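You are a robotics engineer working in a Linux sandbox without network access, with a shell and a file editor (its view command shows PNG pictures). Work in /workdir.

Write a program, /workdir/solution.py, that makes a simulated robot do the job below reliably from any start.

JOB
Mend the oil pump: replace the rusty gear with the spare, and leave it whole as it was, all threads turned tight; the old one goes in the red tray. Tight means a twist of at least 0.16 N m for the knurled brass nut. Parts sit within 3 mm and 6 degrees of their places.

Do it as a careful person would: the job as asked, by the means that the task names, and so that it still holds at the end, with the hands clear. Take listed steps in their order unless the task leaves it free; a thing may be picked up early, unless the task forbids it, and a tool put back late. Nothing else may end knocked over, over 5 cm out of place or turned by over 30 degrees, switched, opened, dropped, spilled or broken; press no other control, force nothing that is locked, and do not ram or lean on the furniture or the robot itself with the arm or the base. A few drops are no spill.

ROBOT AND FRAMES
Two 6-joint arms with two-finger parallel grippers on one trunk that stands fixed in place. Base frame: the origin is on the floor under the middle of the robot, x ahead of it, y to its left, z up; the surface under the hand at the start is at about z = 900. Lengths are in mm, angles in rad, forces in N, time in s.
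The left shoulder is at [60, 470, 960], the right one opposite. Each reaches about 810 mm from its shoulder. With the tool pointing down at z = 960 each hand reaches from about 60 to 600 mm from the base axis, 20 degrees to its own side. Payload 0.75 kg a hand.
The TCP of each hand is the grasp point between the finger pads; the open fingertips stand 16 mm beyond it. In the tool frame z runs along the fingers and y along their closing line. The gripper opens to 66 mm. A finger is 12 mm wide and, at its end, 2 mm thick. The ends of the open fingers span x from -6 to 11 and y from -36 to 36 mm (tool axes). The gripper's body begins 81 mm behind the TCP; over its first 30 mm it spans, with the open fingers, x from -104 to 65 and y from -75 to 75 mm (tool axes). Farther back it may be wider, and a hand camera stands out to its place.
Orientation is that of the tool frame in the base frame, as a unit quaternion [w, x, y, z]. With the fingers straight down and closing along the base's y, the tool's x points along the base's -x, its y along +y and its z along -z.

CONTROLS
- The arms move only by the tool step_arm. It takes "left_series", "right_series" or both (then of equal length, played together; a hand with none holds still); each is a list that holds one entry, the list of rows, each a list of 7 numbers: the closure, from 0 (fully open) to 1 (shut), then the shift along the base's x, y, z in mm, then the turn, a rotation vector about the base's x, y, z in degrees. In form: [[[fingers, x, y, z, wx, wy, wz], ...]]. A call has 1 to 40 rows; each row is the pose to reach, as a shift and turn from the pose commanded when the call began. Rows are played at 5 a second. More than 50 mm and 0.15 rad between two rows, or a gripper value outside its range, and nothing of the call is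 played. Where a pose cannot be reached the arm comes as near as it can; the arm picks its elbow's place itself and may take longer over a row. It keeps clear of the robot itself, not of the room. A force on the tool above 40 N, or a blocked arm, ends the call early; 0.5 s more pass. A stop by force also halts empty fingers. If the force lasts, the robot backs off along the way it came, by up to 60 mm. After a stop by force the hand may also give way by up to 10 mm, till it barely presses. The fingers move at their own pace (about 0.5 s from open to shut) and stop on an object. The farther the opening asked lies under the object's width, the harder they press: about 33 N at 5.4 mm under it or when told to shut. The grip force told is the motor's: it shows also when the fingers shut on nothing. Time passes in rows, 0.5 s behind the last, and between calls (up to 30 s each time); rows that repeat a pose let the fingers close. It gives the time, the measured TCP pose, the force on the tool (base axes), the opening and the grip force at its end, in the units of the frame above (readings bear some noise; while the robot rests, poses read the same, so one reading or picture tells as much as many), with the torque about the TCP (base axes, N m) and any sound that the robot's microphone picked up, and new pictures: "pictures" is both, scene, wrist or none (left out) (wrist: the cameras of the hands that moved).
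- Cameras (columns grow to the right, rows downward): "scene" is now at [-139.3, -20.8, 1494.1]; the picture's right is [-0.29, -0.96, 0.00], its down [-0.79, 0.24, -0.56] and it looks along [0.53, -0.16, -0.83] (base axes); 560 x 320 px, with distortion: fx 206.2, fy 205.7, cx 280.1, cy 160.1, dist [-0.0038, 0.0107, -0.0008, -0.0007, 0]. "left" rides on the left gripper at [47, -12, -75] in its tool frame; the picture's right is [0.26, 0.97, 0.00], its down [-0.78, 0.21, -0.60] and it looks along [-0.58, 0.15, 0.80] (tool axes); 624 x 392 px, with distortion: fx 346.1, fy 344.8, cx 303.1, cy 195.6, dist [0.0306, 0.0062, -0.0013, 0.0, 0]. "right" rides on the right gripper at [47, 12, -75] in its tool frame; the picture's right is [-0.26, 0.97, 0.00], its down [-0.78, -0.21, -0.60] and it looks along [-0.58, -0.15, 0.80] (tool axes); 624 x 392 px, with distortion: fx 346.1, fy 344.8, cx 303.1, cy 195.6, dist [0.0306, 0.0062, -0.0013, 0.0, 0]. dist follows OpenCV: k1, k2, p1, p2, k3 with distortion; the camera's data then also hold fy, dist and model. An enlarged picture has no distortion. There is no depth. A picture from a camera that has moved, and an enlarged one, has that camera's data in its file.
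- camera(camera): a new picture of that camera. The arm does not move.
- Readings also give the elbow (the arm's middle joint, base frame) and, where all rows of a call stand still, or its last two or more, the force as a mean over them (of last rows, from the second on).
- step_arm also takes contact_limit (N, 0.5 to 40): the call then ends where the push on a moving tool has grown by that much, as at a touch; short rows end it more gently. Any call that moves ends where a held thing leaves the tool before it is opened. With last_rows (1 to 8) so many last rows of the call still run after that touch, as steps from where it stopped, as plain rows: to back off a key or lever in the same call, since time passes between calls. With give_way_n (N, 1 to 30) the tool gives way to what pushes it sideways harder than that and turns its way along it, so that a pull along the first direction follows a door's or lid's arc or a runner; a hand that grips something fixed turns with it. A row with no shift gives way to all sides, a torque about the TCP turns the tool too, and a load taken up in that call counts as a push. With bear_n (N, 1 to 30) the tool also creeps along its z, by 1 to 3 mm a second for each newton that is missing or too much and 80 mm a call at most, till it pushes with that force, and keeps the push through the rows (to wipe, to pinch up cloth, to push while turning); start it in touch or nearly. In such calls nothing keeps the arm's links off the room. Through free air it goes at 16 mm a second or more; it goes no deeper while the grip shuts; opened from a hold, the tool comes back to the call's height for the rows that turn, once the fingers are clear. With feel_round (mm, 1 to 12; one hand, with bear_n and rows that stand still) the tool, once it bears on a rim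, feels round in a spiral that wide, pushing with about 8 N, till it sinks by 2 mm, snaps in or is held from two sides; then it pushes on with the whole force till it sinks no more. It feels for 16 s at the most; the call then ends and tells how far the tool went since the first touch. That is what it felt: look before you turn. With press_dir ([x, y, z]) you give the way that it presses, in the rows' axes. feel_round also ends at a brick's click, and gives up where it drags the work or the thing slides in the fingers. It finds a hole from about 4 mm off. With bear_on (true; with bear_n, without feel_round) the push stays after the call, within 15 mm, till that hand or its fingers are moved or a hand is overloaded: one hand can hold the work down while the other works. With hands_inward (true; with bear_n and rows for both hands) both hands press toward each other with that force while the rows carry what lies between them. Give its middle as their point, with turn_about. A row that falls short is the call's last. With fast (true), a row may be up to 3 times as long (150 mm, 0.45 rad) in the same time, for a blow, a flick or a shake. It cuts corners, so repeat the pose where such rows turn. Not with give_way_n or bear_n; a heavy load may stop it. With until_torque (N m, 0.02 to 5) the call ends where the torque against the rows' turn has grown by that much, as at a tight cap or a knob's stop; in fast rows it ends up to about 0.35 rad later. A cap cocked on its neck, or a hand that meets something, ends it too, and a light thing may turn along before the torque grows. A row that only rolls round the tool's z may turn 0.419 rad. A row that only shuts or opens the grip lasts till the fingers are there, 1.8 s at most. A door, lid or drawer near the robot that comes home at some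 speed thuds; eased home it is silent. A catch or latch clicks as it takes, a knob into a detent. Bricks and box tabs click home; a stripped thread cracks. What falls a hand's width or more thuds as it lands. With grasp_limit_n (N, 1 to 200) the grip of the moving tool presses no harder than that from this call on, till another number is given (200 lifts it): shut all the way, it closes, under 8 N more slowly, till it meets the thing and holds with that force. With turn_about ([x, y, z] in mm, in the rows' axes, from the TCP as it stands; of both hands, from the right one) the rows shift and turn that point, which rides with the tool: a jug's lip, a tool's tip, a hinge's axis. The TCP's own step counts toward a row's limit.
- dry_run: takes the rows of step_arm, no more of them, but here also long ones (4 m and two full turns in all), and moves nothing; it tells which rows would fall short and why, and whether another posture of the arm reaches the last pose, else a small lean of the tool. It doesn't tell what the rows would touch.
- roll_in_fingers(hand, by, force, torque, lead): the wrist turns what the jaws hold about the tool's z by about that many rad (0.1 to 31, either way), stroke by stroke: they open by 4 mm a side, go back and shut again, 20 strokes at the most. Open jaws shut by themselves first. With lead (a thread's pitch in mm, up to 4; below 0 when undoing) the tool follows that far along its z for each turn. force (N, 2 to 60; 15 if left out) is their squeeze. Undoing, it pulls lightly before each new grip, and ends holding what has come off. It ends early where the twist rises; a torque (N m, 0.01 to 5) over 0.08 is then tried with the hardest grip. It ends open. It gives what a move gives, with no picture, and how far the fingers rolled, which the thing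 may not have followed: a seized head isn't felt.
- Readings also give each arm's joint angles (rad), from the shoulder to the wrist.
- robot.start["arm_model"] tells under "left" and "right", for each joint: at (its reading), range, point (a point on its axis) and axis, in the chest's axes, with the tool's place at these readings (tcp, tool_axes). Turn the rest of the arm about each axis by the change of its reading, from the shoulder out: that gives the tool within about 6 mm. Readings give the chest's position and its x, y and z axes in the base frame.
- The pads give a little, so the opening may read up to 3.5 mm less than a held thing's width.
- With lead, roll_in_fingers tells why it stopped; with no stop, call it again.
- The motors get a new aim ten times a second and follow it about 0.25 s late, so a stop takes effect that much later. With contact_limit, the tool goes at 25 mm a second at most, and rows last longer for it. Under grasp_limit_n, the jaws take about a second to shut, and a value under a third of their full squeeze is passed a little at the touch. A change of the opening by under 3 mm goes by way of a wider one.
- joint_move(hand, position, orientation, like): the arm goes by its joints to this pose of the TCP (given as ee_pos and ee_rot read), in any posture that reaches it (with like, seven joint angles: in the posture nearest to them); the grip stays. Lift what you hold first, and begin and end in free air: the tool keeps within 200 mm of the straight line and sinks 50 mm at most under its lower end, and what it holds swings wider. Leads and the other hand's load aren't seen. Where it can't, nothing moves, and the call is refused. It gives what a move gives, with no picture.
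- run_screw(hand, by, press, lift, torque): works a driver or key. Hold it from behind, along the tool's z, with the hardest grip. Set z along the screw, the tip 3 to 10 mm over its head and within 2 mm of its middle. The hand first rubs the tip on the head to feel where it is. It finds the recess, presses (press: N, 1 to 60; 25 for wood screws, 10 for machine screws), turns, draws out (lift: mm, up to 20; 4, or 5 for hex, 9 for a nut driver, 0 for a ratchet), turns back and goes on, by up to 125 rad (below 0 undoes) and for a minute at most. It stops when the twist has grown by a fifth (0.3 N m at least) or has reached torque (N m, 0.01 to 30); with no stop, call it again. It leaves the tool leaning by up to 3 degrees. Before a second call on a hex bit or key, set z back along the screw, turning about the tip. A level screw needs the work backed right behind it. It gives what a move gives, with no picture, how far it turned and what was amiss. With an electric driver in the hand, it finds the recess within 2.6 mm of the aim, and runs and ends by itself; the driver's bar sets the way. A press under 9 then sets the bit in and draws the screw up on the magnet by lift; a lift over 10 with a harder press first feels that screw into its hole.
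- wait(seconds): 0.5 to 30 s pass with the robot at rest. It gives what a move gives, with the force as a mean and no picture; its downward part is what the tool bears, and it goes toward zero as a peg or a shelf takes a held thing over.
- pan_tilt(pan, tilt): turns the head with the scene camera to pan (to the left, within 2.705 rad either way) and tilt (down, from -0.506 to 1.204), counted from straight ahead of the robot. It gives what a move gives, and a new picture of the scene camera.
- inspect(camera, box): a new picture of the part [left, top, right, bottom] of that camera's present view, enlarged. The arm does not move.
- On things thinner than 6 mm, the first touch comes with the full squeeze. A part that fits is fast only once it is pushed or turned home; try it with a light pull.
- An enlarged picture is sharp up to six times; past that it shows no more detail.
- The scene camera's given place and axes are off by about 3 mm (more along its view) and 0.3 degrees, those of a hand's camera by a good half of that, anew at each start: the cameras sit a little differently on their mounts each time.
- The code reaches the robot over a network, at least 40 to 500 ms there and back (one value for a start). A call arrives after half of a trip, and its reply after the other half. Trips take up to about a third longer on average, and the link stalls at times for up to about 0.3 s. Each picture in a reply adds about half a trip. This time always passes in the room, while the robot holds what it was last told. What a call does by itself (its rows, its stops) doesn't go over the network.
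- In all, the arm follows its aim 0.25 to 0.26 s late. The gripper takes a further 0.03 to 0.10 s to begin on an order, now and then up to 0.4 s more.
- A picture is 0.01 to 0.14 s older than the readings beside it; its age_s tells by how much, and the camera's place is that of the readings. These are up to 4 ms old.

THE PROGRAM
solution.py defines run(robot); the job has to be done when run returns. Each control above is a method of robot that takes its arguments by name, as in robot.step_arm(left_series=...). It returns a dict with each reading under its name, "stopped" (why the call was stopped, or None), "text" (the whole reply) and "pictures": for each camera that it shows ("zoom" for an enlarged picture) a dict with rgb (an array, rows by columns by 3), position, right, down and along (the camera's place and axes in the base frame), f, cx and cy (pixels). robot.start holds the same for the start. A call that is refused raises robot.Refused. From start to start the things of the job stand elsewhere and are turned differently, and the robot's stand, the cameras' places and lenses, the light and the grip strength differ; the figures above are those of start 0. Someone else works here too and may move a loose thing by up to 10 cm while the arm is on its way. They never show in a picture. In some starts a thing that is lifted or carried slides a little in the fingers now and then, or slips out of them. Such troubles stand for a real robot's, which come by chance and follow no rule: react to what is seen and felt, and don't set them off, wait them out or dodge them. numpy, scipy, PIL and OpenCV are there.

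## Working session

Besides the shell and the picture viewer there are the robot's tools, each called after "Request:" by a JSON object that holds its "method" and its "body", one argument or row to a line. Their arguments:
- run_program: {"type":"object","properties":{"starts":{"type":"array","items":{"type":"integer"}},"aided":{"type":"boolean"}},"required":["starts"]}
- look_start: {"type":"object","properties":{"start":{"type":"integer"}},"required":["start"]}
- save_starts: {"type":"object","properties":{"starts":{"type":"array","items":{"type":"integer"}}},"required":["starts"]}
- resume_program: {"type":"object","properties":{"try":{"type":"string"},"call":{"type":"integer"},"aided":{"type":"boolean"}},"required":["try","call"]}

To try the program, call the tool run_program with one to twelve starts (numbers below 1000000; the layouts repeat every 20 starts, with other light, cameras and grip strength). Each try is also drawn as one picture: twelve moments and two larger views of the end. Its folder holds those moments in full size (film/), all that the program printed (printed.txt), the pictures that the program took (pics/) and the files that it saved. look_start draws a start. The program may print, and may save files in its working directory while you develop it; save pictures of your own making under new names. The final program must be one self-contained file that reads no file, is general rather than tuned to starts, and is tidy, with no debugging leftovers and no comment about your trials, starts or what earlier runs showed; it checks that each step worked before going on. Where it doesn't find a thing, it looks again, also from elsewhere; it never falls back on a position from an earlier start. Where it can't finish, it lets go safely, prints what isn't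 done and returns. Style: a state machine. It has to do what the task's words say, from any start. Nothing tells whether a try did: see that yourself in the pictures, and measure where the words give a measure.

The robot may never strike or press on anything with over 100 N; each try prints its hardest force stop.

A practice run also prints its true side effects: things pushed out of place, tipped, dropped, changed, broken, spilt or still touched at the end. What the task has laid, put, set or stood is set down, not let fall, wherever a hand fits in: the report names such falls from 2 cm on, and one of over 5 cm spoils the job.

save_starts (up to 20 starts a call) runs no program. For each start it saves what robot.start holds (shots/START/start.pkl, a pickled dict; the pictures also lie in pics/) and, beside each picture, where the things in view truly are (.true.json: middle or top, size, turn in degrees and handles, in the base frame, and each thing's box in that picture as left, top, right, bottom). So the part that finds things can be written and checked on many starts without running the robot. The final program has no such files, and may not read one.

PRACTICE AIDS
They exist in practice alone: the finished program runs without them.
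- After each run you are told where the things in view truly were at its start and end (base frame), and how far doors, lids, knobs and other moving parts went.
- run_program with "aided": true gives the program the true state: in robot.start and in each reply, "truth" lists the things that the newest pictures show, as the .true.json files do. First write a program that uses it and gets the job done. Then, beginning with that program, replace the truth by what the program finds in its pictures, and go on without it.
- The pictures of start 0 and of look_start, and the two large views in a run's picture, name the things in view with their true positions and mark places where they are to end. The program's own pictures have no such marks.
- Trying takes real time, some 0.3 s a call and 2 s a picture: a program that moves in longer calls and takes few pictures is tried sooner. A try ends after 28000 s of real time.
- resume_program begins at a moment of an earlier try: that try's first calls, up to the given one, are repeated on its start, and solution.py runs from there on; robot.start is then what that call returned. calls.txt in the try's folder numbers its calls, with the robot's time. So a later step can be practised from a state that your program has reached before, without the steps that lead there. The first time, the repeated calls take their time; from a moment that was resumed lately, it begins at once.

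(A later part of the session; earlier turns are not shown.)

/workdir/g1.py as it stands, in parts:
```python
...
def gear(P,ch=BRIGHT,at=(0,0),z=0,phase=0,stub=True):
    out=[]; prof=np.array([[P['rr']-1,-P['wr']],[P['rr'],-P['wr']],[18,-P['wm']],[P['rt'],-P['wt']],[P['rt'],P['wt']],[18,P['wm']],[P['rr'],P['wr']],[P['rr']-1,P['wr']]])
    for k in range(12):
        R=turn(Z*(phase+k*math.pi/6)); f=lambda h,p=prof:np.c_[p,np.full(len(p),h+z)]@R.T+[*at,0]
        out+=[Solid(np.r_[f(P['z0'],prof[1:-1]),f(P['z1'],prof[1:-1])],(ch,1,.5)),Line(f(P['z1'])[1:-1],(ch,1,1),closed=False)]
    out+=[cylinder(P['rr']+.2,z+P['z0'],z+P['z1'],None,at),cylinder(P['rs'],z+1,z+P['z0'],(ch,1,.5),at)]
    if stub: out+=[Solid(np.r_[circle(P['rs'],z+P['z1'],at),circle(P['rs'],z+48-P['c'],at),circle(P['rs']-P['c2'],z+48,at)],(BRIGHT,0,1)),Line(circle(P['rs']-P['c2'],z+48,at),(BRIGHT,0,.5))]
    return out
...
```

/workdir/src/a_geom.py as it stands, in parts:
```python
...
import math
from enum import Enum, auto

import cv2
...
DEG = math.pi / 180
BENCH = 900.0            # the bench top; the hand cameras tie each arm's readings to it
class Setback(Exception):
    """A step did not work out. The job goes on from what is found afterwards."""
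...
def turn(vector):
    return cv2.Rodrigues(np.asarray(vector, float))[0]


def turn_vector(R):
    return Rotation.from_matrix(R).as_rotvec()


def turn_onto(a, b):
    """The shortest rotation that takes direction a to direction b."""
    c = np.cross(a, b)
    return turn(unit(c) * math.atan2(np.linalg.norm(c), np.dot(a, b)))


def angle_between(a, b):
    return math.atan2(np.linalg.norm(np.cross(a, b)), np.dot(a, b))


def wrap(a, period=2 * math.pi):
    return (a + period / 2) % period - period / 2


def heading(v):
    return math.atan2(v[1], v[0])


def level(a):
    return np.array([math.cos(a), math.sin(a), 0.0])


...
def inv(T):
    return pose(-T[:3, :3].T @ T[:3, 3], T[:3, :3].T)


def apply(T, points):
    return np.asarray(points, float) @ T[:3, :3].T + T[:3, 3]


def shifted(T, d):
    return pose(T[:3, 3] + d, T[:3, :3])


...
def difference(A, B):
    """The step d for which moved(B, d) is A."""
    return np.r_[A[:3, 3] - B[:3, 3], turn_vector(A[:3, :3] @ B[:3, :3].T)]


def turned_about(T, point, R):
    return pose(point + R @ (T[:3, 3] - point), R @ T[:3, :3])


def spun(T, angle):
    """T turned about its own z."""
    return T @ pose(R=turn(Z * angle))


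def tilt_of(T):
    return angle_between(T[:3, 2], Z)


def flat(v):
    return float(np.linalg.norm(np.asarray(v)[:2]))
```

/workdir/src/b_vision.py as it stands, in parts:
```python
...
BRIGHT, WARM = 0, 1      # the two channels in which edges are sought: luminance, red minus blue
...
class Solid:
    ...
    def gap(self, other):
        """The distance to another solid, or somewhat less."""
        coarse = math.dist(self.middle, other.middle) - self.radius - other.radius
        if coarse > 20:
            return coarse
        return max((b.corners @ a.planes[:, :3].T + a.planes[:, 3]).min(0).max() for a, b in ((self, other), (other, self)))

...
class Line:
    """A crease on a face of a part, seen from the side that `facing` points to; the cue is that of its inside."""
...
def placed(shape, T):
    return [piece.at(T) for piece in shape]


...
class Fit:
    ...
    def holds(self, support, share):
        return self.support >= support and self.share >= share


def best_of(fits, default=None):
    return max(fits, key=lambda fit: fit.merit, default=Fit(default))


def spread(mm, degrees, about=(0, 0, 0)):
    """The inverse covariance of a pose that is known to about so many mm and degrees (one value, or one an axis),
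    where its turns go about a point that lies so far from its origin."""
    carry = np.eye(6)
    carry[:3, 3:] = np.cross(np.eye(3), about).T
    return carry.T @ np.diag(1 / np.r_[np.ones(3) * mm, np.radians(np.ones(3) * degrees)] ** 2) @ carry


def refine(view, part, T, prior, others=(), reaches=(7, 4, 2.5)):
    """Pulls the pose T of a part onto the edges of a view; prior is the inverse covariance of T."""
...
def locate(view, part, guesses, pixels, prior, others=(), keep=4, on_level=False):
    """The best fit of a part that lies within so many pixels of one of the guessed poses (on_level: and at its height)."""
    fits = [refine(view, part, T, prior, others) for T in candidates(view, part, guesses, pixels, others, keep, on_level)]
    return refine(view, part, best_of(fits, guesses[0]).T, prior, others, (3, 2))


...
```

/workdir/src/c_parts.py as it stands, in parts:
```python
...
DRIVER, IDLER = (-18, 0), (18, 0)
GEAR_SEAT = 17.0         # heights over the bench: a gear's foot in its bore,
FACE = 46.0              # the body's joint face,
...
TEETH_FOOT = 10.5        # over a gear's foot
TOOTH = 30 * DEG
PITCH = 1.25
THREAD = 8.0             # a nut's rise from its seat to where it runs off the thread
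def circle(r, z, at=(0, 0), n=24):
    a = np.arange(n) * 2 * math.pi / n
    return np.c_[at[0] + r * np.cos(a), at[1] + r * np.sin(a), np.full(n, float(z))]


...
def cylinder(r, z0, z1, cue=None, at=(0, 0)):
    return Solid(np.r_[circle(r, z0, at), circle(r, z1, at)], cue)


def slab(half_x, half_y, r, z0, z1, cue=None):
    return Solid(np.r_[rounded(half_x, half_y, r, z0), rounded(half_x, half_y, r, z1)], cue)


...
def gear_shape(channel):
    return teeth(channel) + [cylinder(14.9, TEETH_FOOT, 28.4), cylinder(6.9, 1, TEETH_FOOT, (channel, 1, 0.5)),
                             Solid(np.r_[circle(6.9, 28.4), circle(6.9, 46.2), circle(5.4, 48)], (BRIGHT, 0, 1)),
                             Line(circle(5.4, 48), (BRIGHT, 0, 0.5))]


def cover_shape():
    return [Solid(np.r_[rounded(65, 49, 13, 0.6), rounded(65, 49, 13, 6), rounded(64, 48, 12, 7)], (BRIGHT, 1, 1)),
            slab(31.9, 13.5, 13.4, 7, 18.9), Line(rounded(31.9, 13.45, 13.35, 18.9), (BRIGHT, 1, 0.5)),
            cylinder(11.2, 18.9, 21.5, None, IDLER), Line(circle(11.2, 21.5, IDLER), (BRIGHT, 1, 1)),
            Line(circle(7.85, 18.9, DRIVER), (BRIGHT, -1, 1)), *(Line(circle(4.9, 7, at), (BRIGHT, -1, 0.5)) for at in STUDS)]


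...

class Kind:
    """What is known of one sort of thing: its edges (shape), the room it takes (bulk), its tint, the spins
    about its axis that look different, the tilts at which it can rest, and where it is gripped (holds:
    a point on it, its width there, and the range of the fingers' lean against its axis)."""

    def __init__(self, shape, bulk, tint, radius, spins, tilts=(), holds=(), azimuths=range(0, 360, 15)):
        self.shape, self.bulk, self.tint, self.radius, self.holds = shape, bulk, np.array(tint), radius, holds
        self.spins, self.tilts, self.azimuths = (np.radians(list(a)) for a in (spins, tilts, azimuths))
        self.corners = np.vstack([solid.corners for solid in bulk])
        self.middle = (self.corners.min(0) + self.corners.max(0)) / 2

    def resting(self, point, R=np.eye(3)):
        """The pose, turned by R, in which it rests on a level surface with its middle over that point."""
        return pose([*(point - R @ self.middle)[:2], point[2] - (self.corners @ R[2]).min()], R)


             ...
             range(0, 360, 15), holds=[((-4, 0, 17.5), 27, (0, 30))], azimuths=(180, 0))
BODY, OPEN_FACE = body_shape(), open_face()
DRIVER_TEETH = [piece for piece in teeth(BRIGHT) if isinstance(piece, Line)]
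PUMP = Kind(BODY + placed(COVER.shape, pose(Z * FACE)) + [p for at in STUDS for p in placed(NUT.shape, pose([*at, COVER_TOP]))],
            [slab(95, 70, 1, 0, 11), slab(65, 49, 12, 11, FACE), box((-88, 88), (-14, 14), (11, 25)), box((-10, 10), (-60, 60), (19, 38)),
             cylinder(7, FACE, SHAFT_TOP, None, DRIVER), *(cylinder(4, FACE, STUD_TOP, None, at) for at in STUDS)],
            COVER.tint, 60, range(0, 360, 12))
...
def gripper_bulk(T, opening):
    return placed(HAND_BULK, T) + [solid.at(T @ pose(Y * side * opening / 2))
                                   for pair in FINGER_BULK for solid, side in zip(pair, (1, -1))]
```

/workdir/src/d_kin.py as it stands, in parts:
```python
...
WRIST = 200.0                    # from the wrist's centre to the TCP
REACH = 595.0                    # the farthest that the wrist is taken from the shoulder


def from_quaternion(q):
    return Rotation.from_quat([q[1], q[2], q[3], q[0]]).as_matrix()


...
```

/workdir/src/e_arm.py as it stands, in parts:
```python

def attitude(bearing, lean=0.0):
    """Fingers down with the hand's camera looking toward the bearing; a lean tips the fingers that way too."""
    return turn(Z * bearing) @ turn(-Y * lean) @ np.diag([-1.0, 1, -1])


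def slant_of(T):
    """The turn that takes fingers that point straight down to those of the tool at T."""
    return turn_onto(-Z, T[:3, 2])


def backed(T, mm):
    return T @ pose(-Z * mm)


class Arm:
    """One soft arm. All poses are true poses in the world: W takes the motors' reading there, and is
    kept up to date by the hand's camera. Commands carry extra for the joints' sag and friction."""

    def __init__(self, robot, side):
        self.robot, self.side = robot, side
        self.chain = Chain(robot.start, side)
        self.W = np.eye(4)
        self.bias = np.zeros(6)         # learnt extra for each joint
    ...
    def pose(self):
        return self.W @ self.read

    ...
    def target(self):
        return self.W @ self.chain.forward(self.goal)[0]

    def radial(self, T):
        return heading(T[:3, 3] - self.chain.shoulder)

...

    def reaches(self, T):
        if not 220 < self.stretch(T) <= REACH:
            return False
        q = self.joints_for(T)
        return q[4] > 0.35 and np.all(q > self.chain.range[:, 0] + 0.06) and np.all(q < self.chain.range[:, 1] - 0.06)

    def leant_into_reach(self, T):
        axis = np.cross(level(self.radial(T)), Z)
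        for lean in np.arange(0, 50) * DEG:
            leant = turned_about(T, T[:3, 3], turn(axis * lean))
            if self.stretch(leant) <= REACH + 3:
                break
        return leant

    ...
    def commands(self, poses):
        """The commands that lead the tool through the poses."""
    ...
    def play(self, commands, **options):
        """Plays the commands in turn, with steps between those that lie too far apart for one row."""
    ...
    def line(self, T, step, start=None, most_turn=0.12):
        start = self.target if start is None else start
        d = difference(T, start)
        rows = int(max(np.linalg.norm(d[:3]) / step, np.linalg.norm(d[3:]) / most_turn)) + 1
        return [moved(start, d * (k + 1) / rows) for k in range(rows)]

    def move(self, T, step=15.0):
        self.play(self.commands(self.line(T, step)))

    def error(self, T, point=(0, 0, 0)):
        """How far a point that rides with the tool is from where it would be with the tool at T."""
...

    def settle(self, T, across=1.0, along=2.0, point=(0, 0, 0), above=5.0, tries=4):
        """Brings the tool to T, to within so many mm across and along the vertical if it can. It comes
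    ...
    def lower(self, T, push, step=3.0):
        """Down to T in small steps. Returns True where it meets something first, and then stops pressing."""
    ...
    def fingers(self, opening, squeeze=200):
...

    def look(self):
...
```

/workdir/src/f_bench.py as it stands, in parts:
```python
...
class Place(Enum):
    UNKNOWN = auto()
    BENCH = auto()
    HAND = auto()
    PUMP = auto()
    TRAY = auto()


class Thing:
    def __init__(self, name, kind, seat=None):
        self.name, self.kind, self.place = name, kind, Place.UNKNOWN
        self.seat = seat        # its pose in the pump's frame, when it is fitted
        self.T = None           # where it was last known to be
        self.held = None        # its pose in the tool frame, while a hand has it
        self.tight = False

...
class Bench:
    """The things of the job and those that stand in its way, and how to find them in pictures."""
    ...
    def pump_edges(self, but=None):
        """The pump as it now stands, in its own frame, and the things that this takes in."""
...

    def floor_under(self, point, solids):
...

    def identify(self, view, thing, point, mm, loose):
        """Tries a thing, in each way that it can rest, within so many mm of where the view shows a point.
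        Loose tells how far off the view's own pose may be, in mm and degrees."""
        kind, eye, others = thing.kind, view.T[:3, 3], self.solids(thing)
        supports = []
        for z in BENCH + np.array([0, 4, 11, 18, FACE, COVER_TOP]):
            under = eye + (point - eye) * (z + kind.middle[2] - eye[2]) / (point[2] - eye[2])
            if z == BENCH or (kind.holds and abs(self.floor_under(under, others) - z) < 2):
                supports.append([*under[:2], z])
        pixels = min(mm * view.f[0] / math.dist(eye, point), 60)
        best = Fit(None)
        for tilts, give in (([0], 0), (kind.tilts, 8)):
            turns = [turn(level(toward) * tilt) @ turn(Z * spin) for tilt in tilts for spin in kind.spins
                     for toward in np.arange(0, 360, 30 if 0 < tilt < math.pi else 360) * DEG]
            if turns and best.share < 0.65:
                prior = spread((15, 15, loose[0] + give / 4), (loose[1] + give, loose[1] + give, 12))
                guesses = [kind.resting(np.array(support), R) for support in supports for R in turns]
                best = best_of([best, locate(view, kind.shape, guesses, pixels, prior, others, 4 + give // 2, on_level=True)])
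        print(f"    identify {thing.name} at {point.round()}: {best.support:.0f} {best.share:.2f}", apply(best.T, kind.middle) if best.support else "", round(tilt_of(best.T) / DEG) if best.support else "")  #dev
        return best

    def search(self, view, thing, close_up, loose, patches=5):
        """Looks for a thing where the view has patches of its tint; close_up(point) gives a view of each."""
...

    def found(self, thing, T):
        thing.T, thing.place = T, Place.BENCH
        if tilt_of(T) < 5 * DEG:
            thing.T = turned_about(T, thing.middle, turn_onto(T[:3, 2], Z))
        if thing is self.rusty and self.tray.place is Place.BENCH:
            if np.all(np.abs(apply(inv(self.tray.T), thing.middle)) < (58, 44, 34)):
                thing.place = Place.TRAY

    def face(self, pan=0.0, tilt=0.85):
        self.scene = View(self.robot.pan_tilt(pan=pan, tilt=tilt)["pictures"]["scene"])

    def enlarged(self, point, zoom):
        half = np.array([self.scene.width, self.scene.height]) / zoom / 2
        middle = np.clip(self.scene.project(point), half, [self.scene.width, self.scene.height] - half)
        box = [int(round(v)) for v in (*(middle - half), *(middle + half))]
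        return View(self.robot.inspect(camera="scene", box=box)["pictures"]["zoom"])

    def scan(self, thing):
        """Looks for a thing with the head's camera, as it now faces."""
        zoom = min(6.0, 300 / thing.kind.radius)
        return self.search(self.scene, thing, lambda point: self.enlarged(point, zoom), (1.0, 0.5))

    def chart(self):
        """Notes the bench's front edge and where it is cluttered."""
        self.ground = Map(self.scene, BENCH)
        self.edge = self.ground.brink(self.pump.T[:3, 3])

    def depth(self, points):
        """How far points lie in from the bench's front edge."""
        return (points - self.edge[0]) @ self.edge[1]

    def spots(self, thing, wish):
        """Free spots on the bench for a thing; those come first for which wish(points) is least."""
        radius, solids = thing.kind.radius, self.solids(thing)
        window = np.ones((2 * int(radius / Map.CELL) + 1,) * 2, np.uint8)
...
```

View /workdir/runs/010_start3/film.png

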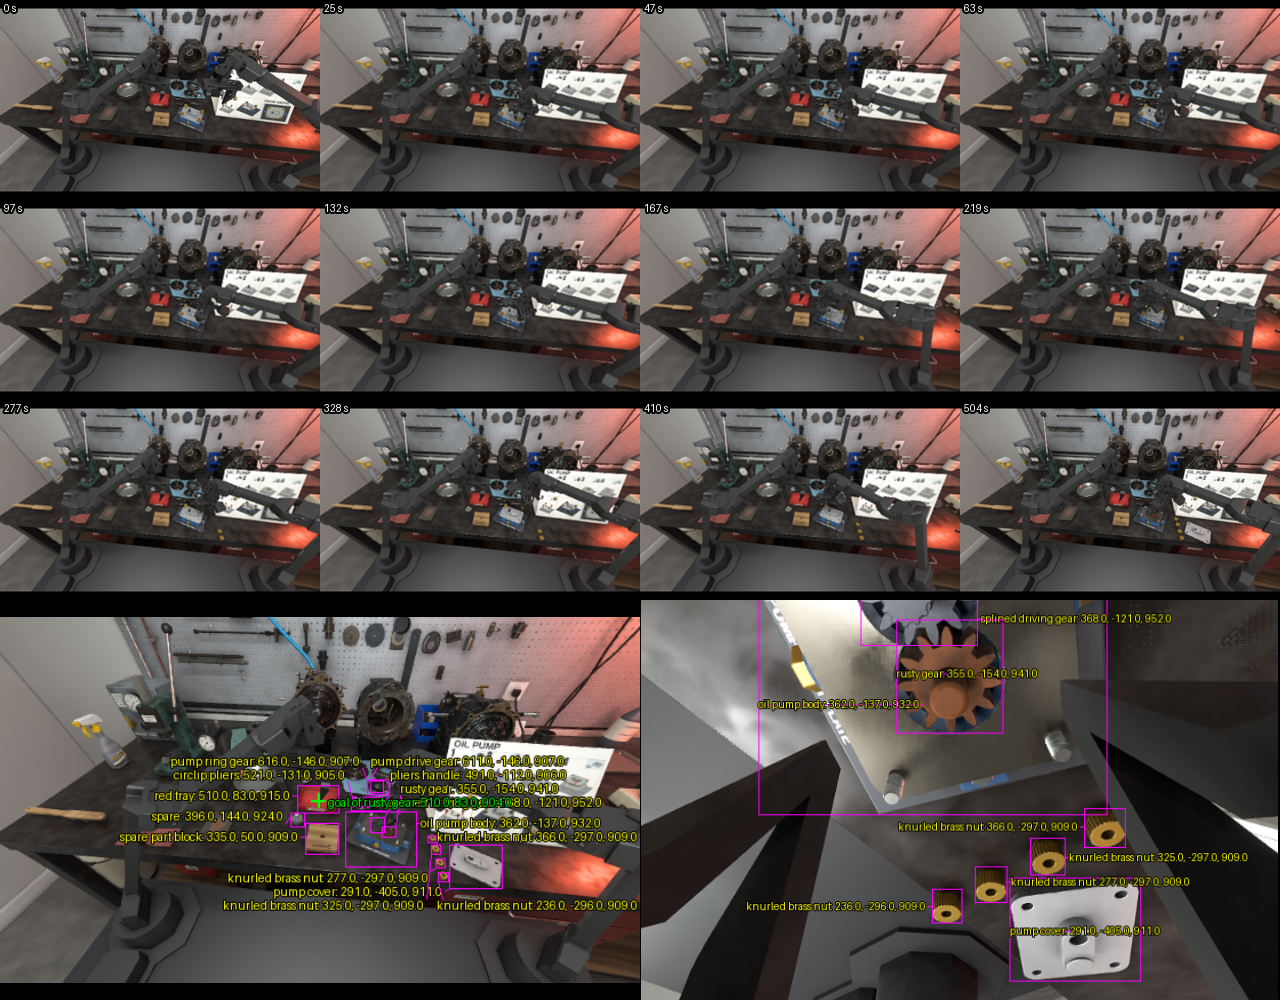

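```bash
cd /workdir && python - <<'EOF'
import re
def sub(f,a,b,n=1):
    s=open(f).read(); assert s.count(a)>=1,(f,a); open(f,'w').write(s.replace(a,b) if n==0 else s.replace(a,b,n))
# move the tool attitude helpers to the geometry part
s=open('src/e_arm.py').read()
i,j=s.index('def attitude'),s.index('class Arm')
helpers=s[i:j].rstrip()+'\n'
open('src/e_arm.py','w').write(s[:i]+s[j:])
open('src/a_geom.py','a').write('\n\n'+helpers)
sub('src/a_geom.py','from enum import Enum, auto\n','from collections import Counter, namedtuple\nfrom enum import Enum, auto\n')
s=open('src/c_parts.py').read()
i,j=s.index('class Kind'),s.index('BODY, OPEN_FACE')
s=s[:i]+'''Grip = namedtuple("Grip", "held width lean")     # held: the thing's pose in the tool frame


def grips(point, width, leans, azimuths=(0,), aside=2.0):
    """Ways to take a thing at a point on its axis, with the fingers leant against that axis by so many degrees."""
    return [Grip(pose((2.5 if lean else aside, 0, 7.6 + min(2.4, 4.8 * abs(math.sin(lean * DEG)))))
                 @ inv(pose(point, attitude(azimuth * DEG, lean * DEG))), width, lean)
            for lean in leans for azimuth in azimuths]


class Kind:
    """What is known of one sort of thing: its edges (shape), the room it takes (bulk), its tint, the spins about
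    its axis that look different and those that leave it the same (symmetry), the tilts at which it can rest,
    its grips, and how far it must be drawn straight up to be clear of its seat."""

    def __init__(self, shape, bulk, tint, radius, spins, symmetry=(0,), tilts=(), grips=(), draw=0):
        self.shape, self.bulk, self.tint, self.radius, self.grips, self.draw = shape, bulk, np.array(tint), radius, grips, draw
        self.spins, self.symmetry, self.tilts = (np.radians(list(a)) for a in (spins, symmetry, tilts))
        self.corners = np.vstack([solid.corners for solid in bulk])
        self.middle = (self.corners.min(0) + self.corners.max(0)) / 2

    def resting(self, point, R=np.eye(3)):
        """The pose, turned by R, in which it rests on a level surface with its middle over that point."""
        return pose([*(point - R @ self.middle)[:2], point[2] - (self.corners @ R[2]).min()], R)

    def alike(self, T):
        return [spun(T, angle) for angle in self.symmetry]


NUT_BULK = [cylinder(10.8, 6.8, 18.4, (WARM, 1, 1)), cylinder(7.3, 0, 6.8, (WARM, 1, 0.7))]
NUT = Kind(NUT_BULK + [Line(circle(4.13, 18.4), (BRIGHT, -1, 1)), Line(circle(4.13, 0), (BRIGHT, -1, 1), -Z)], NUT_BULK,
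           (0.065, 0.15, 0.1), 12, [0], range(0, 360, 15), (90, 180), grips((0, 0, 12.6), 21.6, range(-180, 180, 6), aside=0), 15)
GEAR_BULK = [cylinder(20.5, TEETH_FOOT, 28.4), cylinder(6.9, 0, 48)]
GEAR_GRIPS = grips((0, 0, 41), 13.8, range(-72, 73, 8)) + grips((0, 0, 19.5), 41, range(100, 261, 10))
SPARE, RUSTY = (Kind(gear_shape(channel), GEAR_BULK, tint, 22, (0, 10, 20), range(0, 360, 30), (40, 90, 124, 180), GEAR_GRIPS, 33)
                for channel, tint in ((BRIGHT, (-0.015, 0, 0.13)), (WARM, (0.17, 0.11, 0.08))))
COVER = Kind(cover_shape(), [slab(65, 49, 13, 0, 7), slab(32, 13.5, 13, 7, 21.5)], (-0.02, -0.02, 0.19), 52,
             range(0, 360, 15), grips=grips((-4, 0, 18), 27, range(-30, 31, 6), (180, 0)), draw=47)
'''+s[j:]
open('src/c_parts.py','w').write(s)
sub('src/e_arm.py','''    def reaches(self, T):
        if not 220 < self.stretch(T) <= REACH:''','''    def reaches(self, T, slack=0.0):
        if not 220 < self.stretch(T) <= REACH + slack:''')
sub('src/d_kin.py','REACH = 595.0 ','REACH = 593.0 ')
sub('src/e_arm.py','if self.stretch(leant) <= REACH + 3:','if self.stretch(leant) <= REACH + SLACK:')
sub('src/d_kin.py','\n\ndef from_quaternion','SLACK = 6.0                      # and how much farther, where a thing turns out to need it\n\n\ndef from_quaternion')
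sub('src/e_arm.py','print("      ','log("      ',0)
sub('src/f_bench.py','print(f"    ','log(f"    ',0)
sub('src/f_bench.py','Place.BENCH','Place.LOOSE',0)
sub('src/f_bench.py','    BENCH = auto()','    LOOSE = auto()')
sub('src/f_bench.py','kind.holds and','kind.grips and')
sub('src/f_bench.py','''        self.held = None        # its pose in the tool frame, while a hand has it
''','')
s=open('src/f_bench.py').read()
i,j=s.index('    def found'),s.index('    def face')
s=s[:i]+'''    def found(self, thing, T):
        """Notes a thing's pose, and from that its place."""
        if tilt_of(T) < 5 * DEG:
            T = turned_about(T, apply(T, thing.kind.middle), turn_onto(T[:3, 2], Z))
        if not thing.kind.grips:
            T = shifted(T, Z * (BENCH - T[2, 3]))
        if thing is self.pump:
            self.carry_fitted(T)
        thing.T, thing.place = T, Place.LOOSE
        if thing.seat is not None and self.sits(thing):
            thing.place = Place.PUMP
        elif thing is self.rusty and self.tray.place is Place.LOOSE:
            if np.all(np.abs(apply(inv(self.tray.T), thing.middle)) < (58, 44, 34)):
                thing.place = Place.TRAY

    def carry_fitted(self, T):
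        """The fitted things go with the pump to the pose T. When it is first found, it is whole."""
        if self.pump.T is None:
            for thing in (self.cover, self.rusty, *self.nuts):
                thing.T, thing.place = T @ thing.seat, Place.PUMP
            return
        for thing in self.things:
            if thing.place is Place.PUMP:
                thing.T = T @ inv(self.pump.T) @ thing.T

    def sits(self, thing):
        off = difference(thing.T, self.seat(thing))
        turned = thing is self.cover and abs(off[5]) > 4 * DEG
        return flat(off) < 3 and flat(off[3:]) < 6 * DEG and not turned and -4 < off[2] < (THREAD + 2 if thing.kind is NUT else 3)

    def over_pump(self, point):
        return bool(np.all(np.abs(apply(inv(self.pump.T), point)[:2]) < (95, 70)))

'''+s[j:]
open('src/f_bench.py','w').write(s)
EOF
cat > src/g_hand.py <<'EOF'


# ---------------------------------------------------------------- a hand at work

STANDOFF = 45.0          # a hand looks at a thing from so far behind its grasp
SPREAD = 15.0            # the fingers open so much wider than the thing
CLUTCH = 28.0            # at this squeeze the pads slip on a nut at about 0.3 N m, which spares the thread
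TIGHT = 0.16 + 0.07      # N m on a nut, with an allowance for the wrist's own friction

Plan = namedtuple("Plan", "effort grip source")


class Hand(Arm):
    """An arm that knows the bench. Goals are given as a function from a grip to the poses that the thing may end in."""

    def __init__(self, robot, side, bench):
        super().__init__(robot, side)
        self.bench = bench
        self.home = pose([260, self.chain.shoulder[1], 1140], attitude(0))
        self.load = self.grip = None
        self.pump_W = None              # W as it was last found at the pump

    # ------------------------------------------------------------ planning

    def clearance(self, bulk, solids):
        return min([*(piece.corners[:, 2].min() - BENCH for piece in bulk), *(piece.gap(solid) for piece in bulk for solid in solids)])

    def ranked(self, grip, poses):
        """Those poses of a held thing that are roughly in reach, with the effort of each, the easiest first."""
        options, back = [], inv(grip.held)
        for T in poses:
            G = T @ back
            slant, stretch = angle_between(G[:3, 2], -Z) / DEG, self.stretch(G)
            if slant < 56 and stretch <= REACH + SLACK:
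                options.append((slant + 5 * abs(self.roll(G)) + 0.2 * max(0, stretch - 560), T))
        return sorted(options, key=lambda option: option[0])

    def fits(self, thing, grip, T, solids, slack=0.0):
        """Whether the hand can come to a thing at T, or leave it there, and draw it straight up."""
        G = T @ inv(grip.held)
        return (self.reaches(shifted(G, Z * thing.kind.draw), slack) and self.reaches(G, slack) and
                all(self.clearance(gripper_bulk(backed(G, mm), grip.width + SPREAD), solids) > 2.5 - slack / 2 for mm in (0, 22, STANDOFF)))

    def choose(self, thing, grip, poses, slack=0.0):
        solids = self.bench.solids(thing)
        return next((T for _, T in self.ranked(grip, poses) if self.fits(thing, grip, T, solids, slack)), None)

    def plan(self, thing, T, goals, slack=0.0):
        """The easiest way to take a thing at T so that it can go on to one of its goals, if there is any."""
        sources, options = thing.kind.alike(T), []
        for grip in thing.kind.grips:
            here = self.ranked(grip, sources)
            there = here and self.ranked(grip, goals(grip))
            if there:
                options.append((here[0][0] + there[0][0] + 0.2 * abs(grip.lean), grip))
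        for effort, grip in sorted(options, key=lambda option: option[0]):
            source = self.choose(thing, grip, sources, slack)
            if source is not None and self.choose(thing, grip, goals(grip), slack) is not None:
                return Plan(effort, grip, source)
        return None

    def goal_for(self, goals):
        """Where the load, as it now sits in the fingers, is best taken; None if the hand cannot."""
        poses = goals(self.grip)
        T = self.choose(self.load, self.grip, poses)
        return self.choose(self.load, self.grip, poses, SLACK) if T is None else T

    # ------------------------------------------------------------ moving

    def bulk(self, T):
        return gripper_bulk(T, self.width) + (placed(self.load.kind.bulk, T @ self.grip.held) if self.load else [])

    def crossing(self, T, height, bow):
        """Level poses from above the present one to above T; bow bends them toward the robot."""
        ends = self.target, T
        points, rolls = [E[:3, 3] for E in ends], [self.roll(E) for E in ends]
        slants = [turn_vector(slant_of(E)) for E in ends]
        steps = max(flat(points[1] - points[0]) / 30, abs(rolls[1] - rolls[0]) / 0.14, math.dist(*slants) / 0.1)
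        poses = []
        for s in np.linspace(0, 1, int(steps) + 2):
            p, roll, slant = ((1 - s) * a + s * b for a, b in (points, rolls, slants))
            at = pose([p[0] - bow * math.sin(math.pi * s), p[1], max(p[2], height)])
            poses.append(pose(at[:3, 3], turn(slant) @ attitude(self.radial(at) + roll)))
        return poses

    def travel(self, T):
        """Up, across and down to T, no higher than it takes to keep clear of all that is known."""
        solids = self.bench.solids()
        hang = max(E[2, 3] - min(piece.corners[:, 2].min() for piece in self.bulk(E)) for E in (self.target, T))
        routes = []
        for over, bow in itertools.product((50, 80, 110, 150), (0, 50)):
            poses = self.crossing(T, BENCH + over + hang, bow)
            routes.append((min(self.clearance(self.bulk(self.leant_into_reach(P)), solids) for P in poses), poses))
            if routes[-1][0] > 15:
                break
        room, poses = max(routes, key=lambda route: route[0])
        log(f"    {self.side} travel to {T[:3, 3].round()} room {room:.0f} of {len(routes)}")  #dev
        self.follow(self.line(poses[0], 20) + poses[1:] + self.line(T, 20, poses[-1]))

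    def follow(self, poses):
        self.play(self.commands([self.leant_into_reach(P) for P in poses]))

    def overlook(self, point, height):
        """Goes to where the camera has a point in the middle of its picture, from so far above."""
        out = level(self.radial(pose(point)))
        self.travel(self.leant_into_reach(pose(point + Z * height - out * 0.45 * height, attitude(heading(out)))))

    def retire(self):
        if math.dist(self.target[:3, 3], self.home[:3, 3]) > 30:
            self.travel(self.home)

    def turn_to_pump(self):
        if self.pump_W is not None:
            self.W = self.pump_W

    # ------------------------------------------------------------ looking

    def load_solids(self):
        return placed(self.load.kind.bulk, self.pose @ self.grip.held) if self.load else []

    def correct(self, C, view):
        self.W, view.T = C @ self.W, C @ view.T

    def anchor(self, view, but=None):
        """Ties the arm's readings to the pump as a view shows it. Tells whether it does."""
        pump = self.bench.pump
        shape, things = self.bench.pump_edges(but)
        others = self.bench.solids(*things) + self.load_solids()
        prior = spread(5, 1.5, self.pose[:3, 3] - pump.T[:3, 3])
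        fit = locate(view, shape, [pump.T], 12, prior, others)
        if self.pump_W is None or fit.share < 0.6:
            fit = best_of([fit, locate(view, shape, [spun(pump.T, a * DEG) for a in (-4, 0, 4)], 50, prior / 8, others, 6)])
        log(f"    anchor {fit.support:.0f} {fit.share:.2f}", difference(pump.T @ inv(fit.T) @ self.pose, self.pose) * UNITS)  #dev
        if not fit.holds(70, 0.45):
            return False
        self.correct(pump.T @ inv(fit.T), view)
        self.pump_W = self.W
        return True

    def view_pump(self, but=None):
        view = self.look()
        if not self.anchor(view, but):
            self.pump_W = None
            raise Setback("the pump does not show where it was")
        return view

    def gauge(self, thing):
        """Measures how a thing sits on the pump, and notes its place from that."""
        view, bench, kind = self.view_pump(thing), self.bench, thing.kind
        others = bench.solids(thing)
        if kind.bulk is GEAR_BULK:
            others = bench.solids(thing, bench.pump) + placed(POCKET_WALLS, bench.pump.T)
        start = thing.T if bench.over_pump(thing.middle) else bench.seat(thing)
        prior = spread((0.6, 0.6, 3), (1, 1, 8))
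        fits = [refine(view, kind.shape, spun(shifted(bench.seat(thing) @ pose(R=bench.seat(thing)[:3, :3].T @ start[:3, :3]), Z * rise), spin), prior, others)
                for rise in np.arange(0, 20, 3.0) for spin in kind.spins[kind.spins < TOOTH][:3 if kind.bulk is GEAR_BULK else 1]]
        fit = best_of(fits)
        log(f"    gauge {thing.name} {fit.support:.0f} {fit.share:.2f}", difference(fit.T, bench.seat(thing)) * UNITS)  #dev
        if not fit.holds(25, 0.4):
            thing.place = Place.UNKNOWN
            raise Setback(f"the {thing.name} does not show on the pump")
        bench.found(thing, fit.T)

    def sight(self, thing, mm):
        """Finds a loose thing anew, within so many mm of where it was or else anywhere in view."""
        bench, kind, view = self.bench, thing.kind, self.look()
        anchored = bench.over_pump(thing.middle) and self.anchor(view)
        pixels = mm * view.f[0] / math.dist(view.T[:3, 3], thing.middle)
        guesses = [spun(thing.T, spin) for spin in kind.spins[kind.spins < TOOTH]]
        tilt = 2.5 if tilt_of(thing.T) < 5 * DEG else 8
        fit = locate(view, kind.shape, guesses, pixels, spread((10, 10, 4), (tilt, tilt, 10)), bench.solids(thing) + self.load_solids())
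        log(f"    sight {thing.name} {fit.support:.0f} {fit.share:.2f}", difference(fit.T, thing.T) * UNITS)  #dev
        if fit.share < 0.55 and kind.grips:
            fit = best_of([fit, bench.identify(view, thing, thing.middle, 20, (4, 2.5))])
        if not fit.holds(40, 0.45):
            if self.load or not bench.search(view, thing, lambda point: view, (4, 2.5), 3):
                thing.place = Place.UNKNOWN
                raise Setback(f"the {thing.name} is not where it was")
            return
        T = fit.T
        floor = bench.floor_under(T[:3, 3], bench.solids(thing))
        if not anchored and tilt_of(T) < 9 * DEG and abs(T[2, 3] - floor) < 12:
            upright = pose([*T[:2, 3], floor], turn_onto(T[:3, 2], Z) @ T[:3, :3])
            self.correct(upright @ inv(T), view)
            T = upright
        bench.found(thing, T)

    def watch(self):
        """Sees how the load now sits in the fingers. Returns the view."""
        self.feel()
        view, kind = self.look(), self.load.kind
        T = self.pose @ self.grip.held
        axes = np.kron(np.eye(2), self.pose[:3, :3])
        prior = axes @ spread((3, 1, 3), (1.5, 5, 5), np.array([2, 0, 8]) - self.grip.held[:3, 3]) @ axes.T
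        fit = refine(view, kind.shape, T, prior, reaches=(9, 6, 4, 2.5))
        if fit.share < 0.7:
            pinch = apply(self.pose, (2, 0, 8))
            guesses = [turned_about(spun(T, spin), pinch, turn(self.pose[:3, 1] * swing * DEG))
                       for swing in (-24, -12, 0, 12, 24) for spin in kind.spins[kind.spins < TOOTH]]
            fit = best_of([fit, locate(view, kind.shape, guesses, 30, prior / 4)])
        log(f"    watch {self.load.name} {fit.support:.0f} {fit.share:.2f}", difference(inv(self.pose) @ fit.T, self.grip.held) * UNITS)  #dev
        if fit.holds(30, 0.45):
            self.grip = self.grip._replace(held=inv(self.pose) @ fit.T)
        return view

    # ------------------------------------------------------------ taking and leaving

    def pinches(self, grip):
        return -5 < self.width - grip.width < 2

    def feel(self):
        """Makes sure that the load is still between the fingers."""
        self.load.T = self.pose @ self.grip.held
        if self.width < self.grip.width - 6:
            thing, self.load = self.load, None
            thing.place = Place.UNKNOWN
            raise Setback(f"the {thing.name} slipped out of the fingers")

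    def pinch(self, thing, grip, squeeze=200):
        self.fingers(0, squeeze)
        if not self.pinches(grip):
            width = self.width
            self.fingers(grip.width + SPREAD)
            raise Setback(f"the fingers shut to {width:.0f} mm on the {thing.name}")

    def take_on(self, thing, grip):
        self.load, self.grip = thing, grip
        thing.place, thing.tight = Place.HAND, False

    def back_off(self):
        self.follow(self.line(backed(self.target, STANDOFF), 10))

    def let_go(self):
        thing, self.load = self.load, None
        self.bench.found(thing, self.pose @ self.grip.held)
        self.fingers(self.grip.width + SPREAD)
        self.back_off()

    def pick(self, thing, goals):
        """Takes a thing so that it can go on to one of its goals, and draws it up."""
        fitted = thing.place is Place.PUMP
        if self.bench.over_pump(thing.middle):
            self.turn_to_pump()
        for visit in range(5):
            plan = self.plan(thing, thing.T, goals) or self.plan(thing, thing.T, goals, SLACK)
            if not plan:
                raise Setback(f"the {self.side} hand finds no grasp on the {thing.name}")
            stand = self.leant_into_reach(backed(plan.source @ inv(plan.grip.held), STANDOFF))
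            off = difference(stand, self.target)
            if visit and np.linalg.norm(off[:3]) < 20 and np.linalg.norm(off[3:]) < 0.6:
                break
            self.fingers(plan.grip.width + SPREAD)
            self.travel(stand)
            self.gauge(thing) if fitted else self.sight(thing, 20)
        else:
            raise Setback(f"the {thing.name} does not stay in one place")
        grip, thing.T = plan.grip, plan.source
        log(f"  {self.side} picks {thing.name} lean {grip.lean} roll {self.roll(stand):.2f} effort {plan.effort:.0f}")  #dev
        self.fingers(grip.width + SPREAD)
        G = thing.T @ inv(grip.held)
        self.follow(self.line(stand, 10) + self.line(backed(G, 18), 10, stand))
        self.gauge(thing) if fitted else self.sight(thing, 6)
        source = min(thing.kind.alike(thing.T), key=lambda T: np.linalg.norm(difference(T, plan.source)[3:]))
        off = difference(source, plan.source)
        if np.linalg.norm(off[:3]) > 10 or np.linalg.norm(off[3:]) > 20 * DEG:
            raise Setback(f"the {thing.name} has moved")
        self.settle(source @ inv(grip.held), 1.2, 1.5)
        self.pinch(thing, grip)
        self.take_on(thing, grip._replace(held=inv(self.pose) @ source))
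        self.watch()
        if fitted:
            self.pump_W = self.W = self.W_from(source)
        self.lift()

    def W_from(self, T):
        """The W by which the load is at T."""
        return T @ inv(self.read @ self.grip.held)

    def lift(self):
        self.follow(self.line(shifted(self.target, Z * (self.load.kind.draw + 3)), 5))
        self.feel()

    def put(self, goals):
        """Sets the load down in one of its goals, lets go, and sees how it has come to rest."""
        thing = self.load
        for step in (self.travel, lambda T: self.move(T, 10)):
            goal = self.goal_for(goals)
            if goal is None:
                raise Setback(f"the {self.side} hand cannot set the {thing.name} down there")
            step(shifted(goal @ inv(self.grip.held), Z * (thing.kind.draw + 8)))
            self.watch()
        G = goal @ inv(self.grip.held)
        self.move(shifted(G, Z * 12), 8)
        if not self.lower(shifted(G, -Z * 16), 6) or self.pose[2, 3] - G[2, 3] > 11:
            raise Setback(f"the {thing.name} met nothing to rest on where it should")
        self.feel()
        self.W = shifted(self.W, Z * (G[2, 3] - self.pose[2, 3]))
        self.let_go()
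        self.sight(thing, 10)

    # ------------------------------------------------------------ fitting

    def height(self, goal):
        return (self.pose @ self.grip.held)[2, 3] - goal[2, 3]

    def line_up(self, goal, rise):
        """Holds the load so far over its goal on the pump, with both seen in the same pictures."""
        self.turn_to_pump()
        self.travel(shifted(goal @ inv(self.grip.held), Z * (rise + 8)))
        for _ in range(3):
            view = self.watch()
            if self.load.kind is not COVER and not self.anchor(view):
                raise Setback("the pump does not show past the load")
            G, foot = shifted(goal, Z * rise) @ inv(self.grip.held), self.grip.held[:3, 3]
            log("    line_up", difference(G @ self.grip.held, self.pose @ self.grip.held) * UNITS)  #dev
            if flat(self.error(G, foot)) < 0.7 and abs(self.error(G, foot)[2]) < 2.5:
                return
            self.settle(G, 0.6, 2.0, foot)

    def wriggle(self, goal, twist, rounds):
        """Bears lightly on the load and stirs it in widening circles. Tells whether it has sunk in."""
        start = self.height(goal)
        for k in range(rounds):
            poses = []
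            for s in k + np.arange(1, 11) / 10:
                stirred = spun(shifted(goal, Z * (start - 3.5) + (0.8 + 0.8 * s) * level(2 * math.pi * s)), twist * s * math.sin(4.2 * math.pi * s))
                poses.append(stirred @ inv(self.grip.held))
            self.play(self.commands(poses))
            log("      wriggle", k, (self.pose @ self.grip.held)[:3, 3] - goal[:3, 3], self.force)  #dev
            if self.height(goal) < start - 1.8:
                return True
        return False

    def insert(self, goal, twist):
        """Lowers the load into its seat on the pump, and lets go once it is home."""
        thing = self.load
        self.line_up(goal, thing.kind.entry + 4)
        for _ in range(5):
            self.lower(shifted(goal @ inv(self.grip.held), -Z * 6), 7)
            self.feel()
            log(f"    insert rests at {self.height(goal):.1f}")  #dev
            if self.height(goal) < 2.5:
                self.let_go()
                self.gauge(thing)
                if thing.place is not Place.PUMP:
                    raise Setback(f"the {thing.name} does not sit home")
                return
            if not self.wriggle(goal, twist, 6):
                break
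        raise Setback(f"the {thing.name} catches {self.height(goal):.0f} mm over its seat")

    def driver_phase(self):
        """How the driving gear's teeth stand in the open pump, or None if they do not show."""
        pump = self.bench.pump
        self.turn_to_pump()
        self.overlook(apply(pump.T, Z * FACE), 75)
        view, axis = self.view_pump(), pump.T @ pose([*DRIVER, GEAR_SEAT])
        others = placed(POCKET_WALLS + PUMP.bulk[4:], pump.T) + self.load_solids()
        fit = best_of(refine(view, DRIVER_TEETH, spun(axis, spin), spread(0.4, (0.3, 0.3, 8)), others, (4, 3, 2)) for spin in np.arange(6) * TOOTH / 6)
        log(f"    driver {fit.support:.0f} {fit.share:.2f}", difference(fit.T, axis) * UNITS)  #dev
        return difference(fit.T, axis)[5] if fit.holds(25, 0.35) else None

    # ------------------------------------------------------------ nuts

    def sweep(self, nut):
        """The grip that turns a nut farthest in one stroke, with the lowest and highest spin of that stroke."""
        self.turn_to_pump()
        seat, solids = self.bench.seat(nut), self.bench.solids(nut)
        spins = self.radial(seat) - heading(seat[:3, 0]) + np.linspace(-2.85, 2.85, 31)
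        best = None
        for grip in (grip for grip in NUT.grips if 0 <= grip.lean <= 42):
            fitting = itertools.groupby(spins, lambda spin: self.fits(nut, grip, spun(seat, spin), solids))
            run = max((list(group) for fits, group in fitting if fits), key=len, default=[])
            merit = len(run) - grip.lean / 4
            if len(run) > 3 and (best is None or merit > best[0]):
                best = merit, grip, run[0], run[-1]
            if len(run) > 16:
                break
        return best and best[1:]

    def viewing_spin(self, nut, low, high):
        """The spin between low and high at which the camera looks most nearly across the pump."""
        middle = (low + high) / 2
        return float(np.clip(middle + wrap(heading(-nut.seat[:3, 3]) - middle), low, high))

    def on_stud(self, nut, spin, rise):
        return spun(self.bench.seat(nut, float(np.clip(rise, 0, THREAD))), spin)

    def stroke(self, nut, grip, first, last, rise, lead=PITCH, press=0.0):
        """Goes round a stud from one spin to another, following the thread. Returns the nut's new rise."""
        spins = np.linspace(first, last, int(abs(last - first) / (0.2 if grip.lean else 0.39)) + 2)[1:]
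        rises = rise + (spins - first) * lead / (2 * math.pi)
        self.play(self.commands([shifted(self.on_stud(nut, *at), -Z * press) @ inv(grip.held) for at in zip(spins, rises)]), fast=True)
        return rises[-1]

    def regrip(self, nut, grip, first, last, rise, squeeze):
        """Opens, goes round to the start of the next stroke, and shuts on the nut again."""
        self.fingers(grip.width + SPREAD - 3)
        self.stroke(nut, grip, first, last, rise, lead=0)
        G = self.on_stud(nut, last, rise) @ inv(grip.held)
        log("      regrip", self.error(G), f"rise {rise:.1f}")  #dev
        if flat(self.error(G)) > 2 or abs(self.error(G)[2]) > 2.5:
            self.settle(G, 1.5, 2)
        self.pinch(nut, grip, squeeze)

    def straddle(self, nut, grip, low, high):
        """Puts the open fingers round a nut on its stud. Returns their spin and the nut's rise."""
        spin = self.viewing_spin(nut, low, high)
        self.fingers(grip.width + SPREAD - 3)
        self.travel(self.leant_into_reach(backed(self.on_stud(nut, spin, self.bench.rise(nut)) @ inv(grip.held), STANDOFF)))
        self.gauge(nut)
        if nut.place is not Place.PUMP:
            raise Setback(f"the {nut.name} is not on its stud")
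        rise = float(np.clip(self.bench.rise(nut), 0, THREAD))
        G = self.on_stud(nut, spin, rise) @ inv(grip.held)
        self.follow(self.line(backed(G, 14), 10))
        self.view_pump()
        self.settle(G, 1.5, 2)
        return spin, rise

    def comes_along(self):
        """Pulls lightly on a pinched nut. Tells whether it came along; if not, stops pulling."""
        start, height = self.target, self.pose[2, 3]
        self.move(shifted(start, Z * 7), 4)
        came = self.pose[2, 3] - height > 3.5
        log(f"    pull {self.pose[2, 3] - height:.1f}", self.force)  #dev
        if not came:
            self.move(start, 4)
        return came

    def unscrew(self, nut, grip, low, high):
        """Turns a nut off its stud and draws it up."""
        spin, rise = self.straddle(nut, grip, low, high)
        nut.tight = False
        while rise < THREAD + 3:
            self.regrip(nut, grip, spin, low, rise, 200)
            spin, rise = high, self.stroke(nut, grip, low, high, rise, press=1.0)
            nut.T = self.on_stud(nut, spin, rise)
            log("      undo", self.error(nut.T @ inv(grip.held)), self.force, self.torque, self.width)  #dev
            if rise > THREAD + 0.4 and self.comes_along():
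                self.take_on(nut, grip)
                self.lift()
                return
        raise Setback(f"the {nut.name} does not come off")

    def start_nut(self, low, high):
        """Puts the held nut on its stud and gives it its first stroke, till the thread holds it. Returns its rise."""
        nut = self.load
        spin = self.viewing_spin(nut, min(low + 2.5, high), high)
        goal = self.on_stud(nut, spin, THREAD)
        self.line_up(goal, 7)
        self.lower(shifted(goal @ inv(self.grip.held), -Z * 6), 6, 2)
        log(f"    nut rests at {self.height(goal):.1f}")  #dev
        if self.height(goal) > 1.2:
            self.wriggle(goal, 0, 4)
        self.feel()
        rise = self.stroke(nut, self.grip, spin, low, THREAD, press=2.5)
        log("      first", self.error(self.on_stud(nut, low, rise) @ inv(self.grip.held)), self.force, self.torque, self.width)  #dev
        if self.comes_along():
            raise Setback(f"the {nut.name} has not taken the thread")
        self.load = None
        nut.T, nut.place = self.on_stud(nut, low, rise), Place.PUMP
        return rise

    def twist(self):
        return -self.torque @ self.read[:3, 2]

    def screw(self, nut, grip, low, high, spin, rise):
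        """From fingers that are round a nut at that spin, runs it down till it is tight, and sees that it is home."""
        squeeze = CLUTCH
        while rise > -3:
            self.regrip(nut, grip, spin, high, rise, squeeze)
            spin = high
            log(f"      pinched twist {self.twist():.2f}")  #dev
            while spin > low:
                last = max(low, spin - max(0.45, (rise - 1) / PITCH * 2 * math.pi))
                spin, rise = last, self.stroke(nut, grip, spin, last, rise, press=1.0 + 1.5 * (rise > THREAD - 1))
                nut.T = self.on_stud(nut, spin, rise)
                log(f"      screw rise {rise:.2f} twist {self.twist():.2f}", self.error(nut.T @ inv(grip.held)), self.force, self.torque, self.width)  #dev
                if self.twist() > TIGHT and rise < 2.5:
                    self.fingers(grip.width + SPREAD - 3)
                    self.stroke(nut, grip, spin, self.viewing_spin(nut, low, high), rise, lead=0)
                    self.back_off()
                    self.gauge(nut)
                    if nut.place is not Place.PUMP or self.bench.rise(nut) > 2:
                        raise Setback(f"the {nut.name} binds before it is home")
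                    return
            if rise < -1:
                squeeze = 1.4 * CLUTCH
        raise Setback(f"the {nut.name} does not get tight")
EOF
cat > src/h_job.py <<'EOF'


# ---------------------------------------------------------------- the job

class State(Enum):
    SURVEY = auto()
    FIND = auto()
    UNDO_NUT = auto()
    LIFT_COVER = auto()
    SCRAP_GEAR = auto()
    FIT_GEAR = auto()
    FIT_COVER = auto()
    FIT_NUT = auto()
    TIGHTEN = auto()
    INSPECT = auto()
    FINISH = auto()


TRIES = 7                # setbacks in one step before that step is given up


class Job:
    """The state machine. Each state is chosen from what is known of the things, so after a setback
    the work goes on from wherever they turn out to be."""

    def __init__(self, robot):
        self.robot, self.bench = robot, Bench(robot)
        self.hands = [Hand(robot, side, self.bench) for side in ("right", "left")]
        self.setbacks = Counter()
        self.surveyed = self.inspected = False
        self.phase = None               # of the driving gear's teeth

    def run(self):
        while True:
            state, thing = self.next_step()
            log_state(self, state, thing)  #dev
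            if state is State.FINISH:
                return self.finish()
            try:
                getattr(self, state.name.lower())(thing)
            except (Setback, self.robot.Refused) as setback:
                print(f"{state.name}: {setback}")
                self.setbacks[state, thing] += 1
                self.recover()

    def open_steps(self):
        """The steps that are still to do, in their order, each with whether the later ones must wait for it."""
        b = self.bench
        if not self.surveyed:
            yield State.SURVEY, None, True
        if b.spare.place is not Place.PUMP:
            yield from ((State.UNDO_NUT, nut, True) for nut in b.nuts if nut.place in (Place.PUMP, Place.HAND))
            if b.cover.place in (Place.PUMP, Place.HAND) or b.over_pump(b.cover.middle):
                yield State.LIFT_COVER, b.cover, True
        if b.rusty.place is not Place.TRAY:
            yield State.SCRAP_GEAR, b.rusty, b.rusty.place is Place.PUMP
        if b.spare.place is not Place.PUMP:
            yield State.FIT_GEAR, b.spare, True
        if b.cover.place is not Place.PUMP:
            yield State.FIT_COVER, b.cover, True
        yield from ((State.FIT_NUT, nut, False) for nut in b.nuts if nut.place is not Place.PUMP)
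        yield from ((State.TIGHTEN, nut, False) for nut in b.nuts if nut.place is Place.PUMP and not nut.tight)
        if not self.inspected:
            yield State.INSPECT, None, False

    def next_step(self):
        for state, thing, binding in self.open_steps():
            needed = [thing, self.bench.tray] if state is State.SCRAP_GEAR else [thing] if thing else []
            lost = [t for t in needed if t.place is Place.UNKNOWN]
            step = (State.FIND, lost[0]) if lost else (state, thing)
            if self.setbacks[step] < (2 if lost else TRIES) and self.setbacks[state, thing] < TRIES:
                return step
            if binding:
                break
        return State.FINISH, None

    # ------------------------------------------------------------ the states

    def survey(self, _):
        """Clears the head's view and finds the things of the job and those in its way."""
        b = self.bench
        self.find(b.pump)
        b.chart()
        for thing in (b.leaflet, b.tray, b.block, b.spare):
            b.scan(thing)
        self.worker(b.pump.T)
        self.surveyed = True

    def find(self, thing):
        """Looks for a thing with the head, turned this way and that, and then with the hands' cameras from above."""
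        b = self.bench
        for hand in self.hands:
            hand.retire()
        for pan, tilt in ((0, 0.85), (0.5, 0.9), (-0.5, 0.9)):
            b.face(pan, tilt)
            if b.scan(thing):
                return
        middle = thing.middle if thing.T is not None else np.array([420.0, 0, BENCH])
        for offset in ((0, 0), (0, 130), (0, -130), (110, 0), (-110, 0), (0, 260), (0, -260)):
            point = np.array([*(middle[:2] + offset), BENCH])
            hand = self.nearest(point)
            if flat(point - hand.chain.shoulder) < 700 and not hand.load:
                self.ready(hand).overlook(point, 150)
                view = hand.look()
                if b.search(view, thing, lambda _: view, (5, 3)):
                    return
        raise Setback(f"the {thing.name} is nowhere to be seen")

    def undo_nut(self, nut):
        hand = self.holder(nut)
        if not hand:
            hand, sweep = self.nut_hand(nut)
            hand.unscrew(nut, *sweep)
        self.park(hand)

    def lift_cover(self, cover):
        self.park(self.fetch(cover, lambda grip: [cover.T]))

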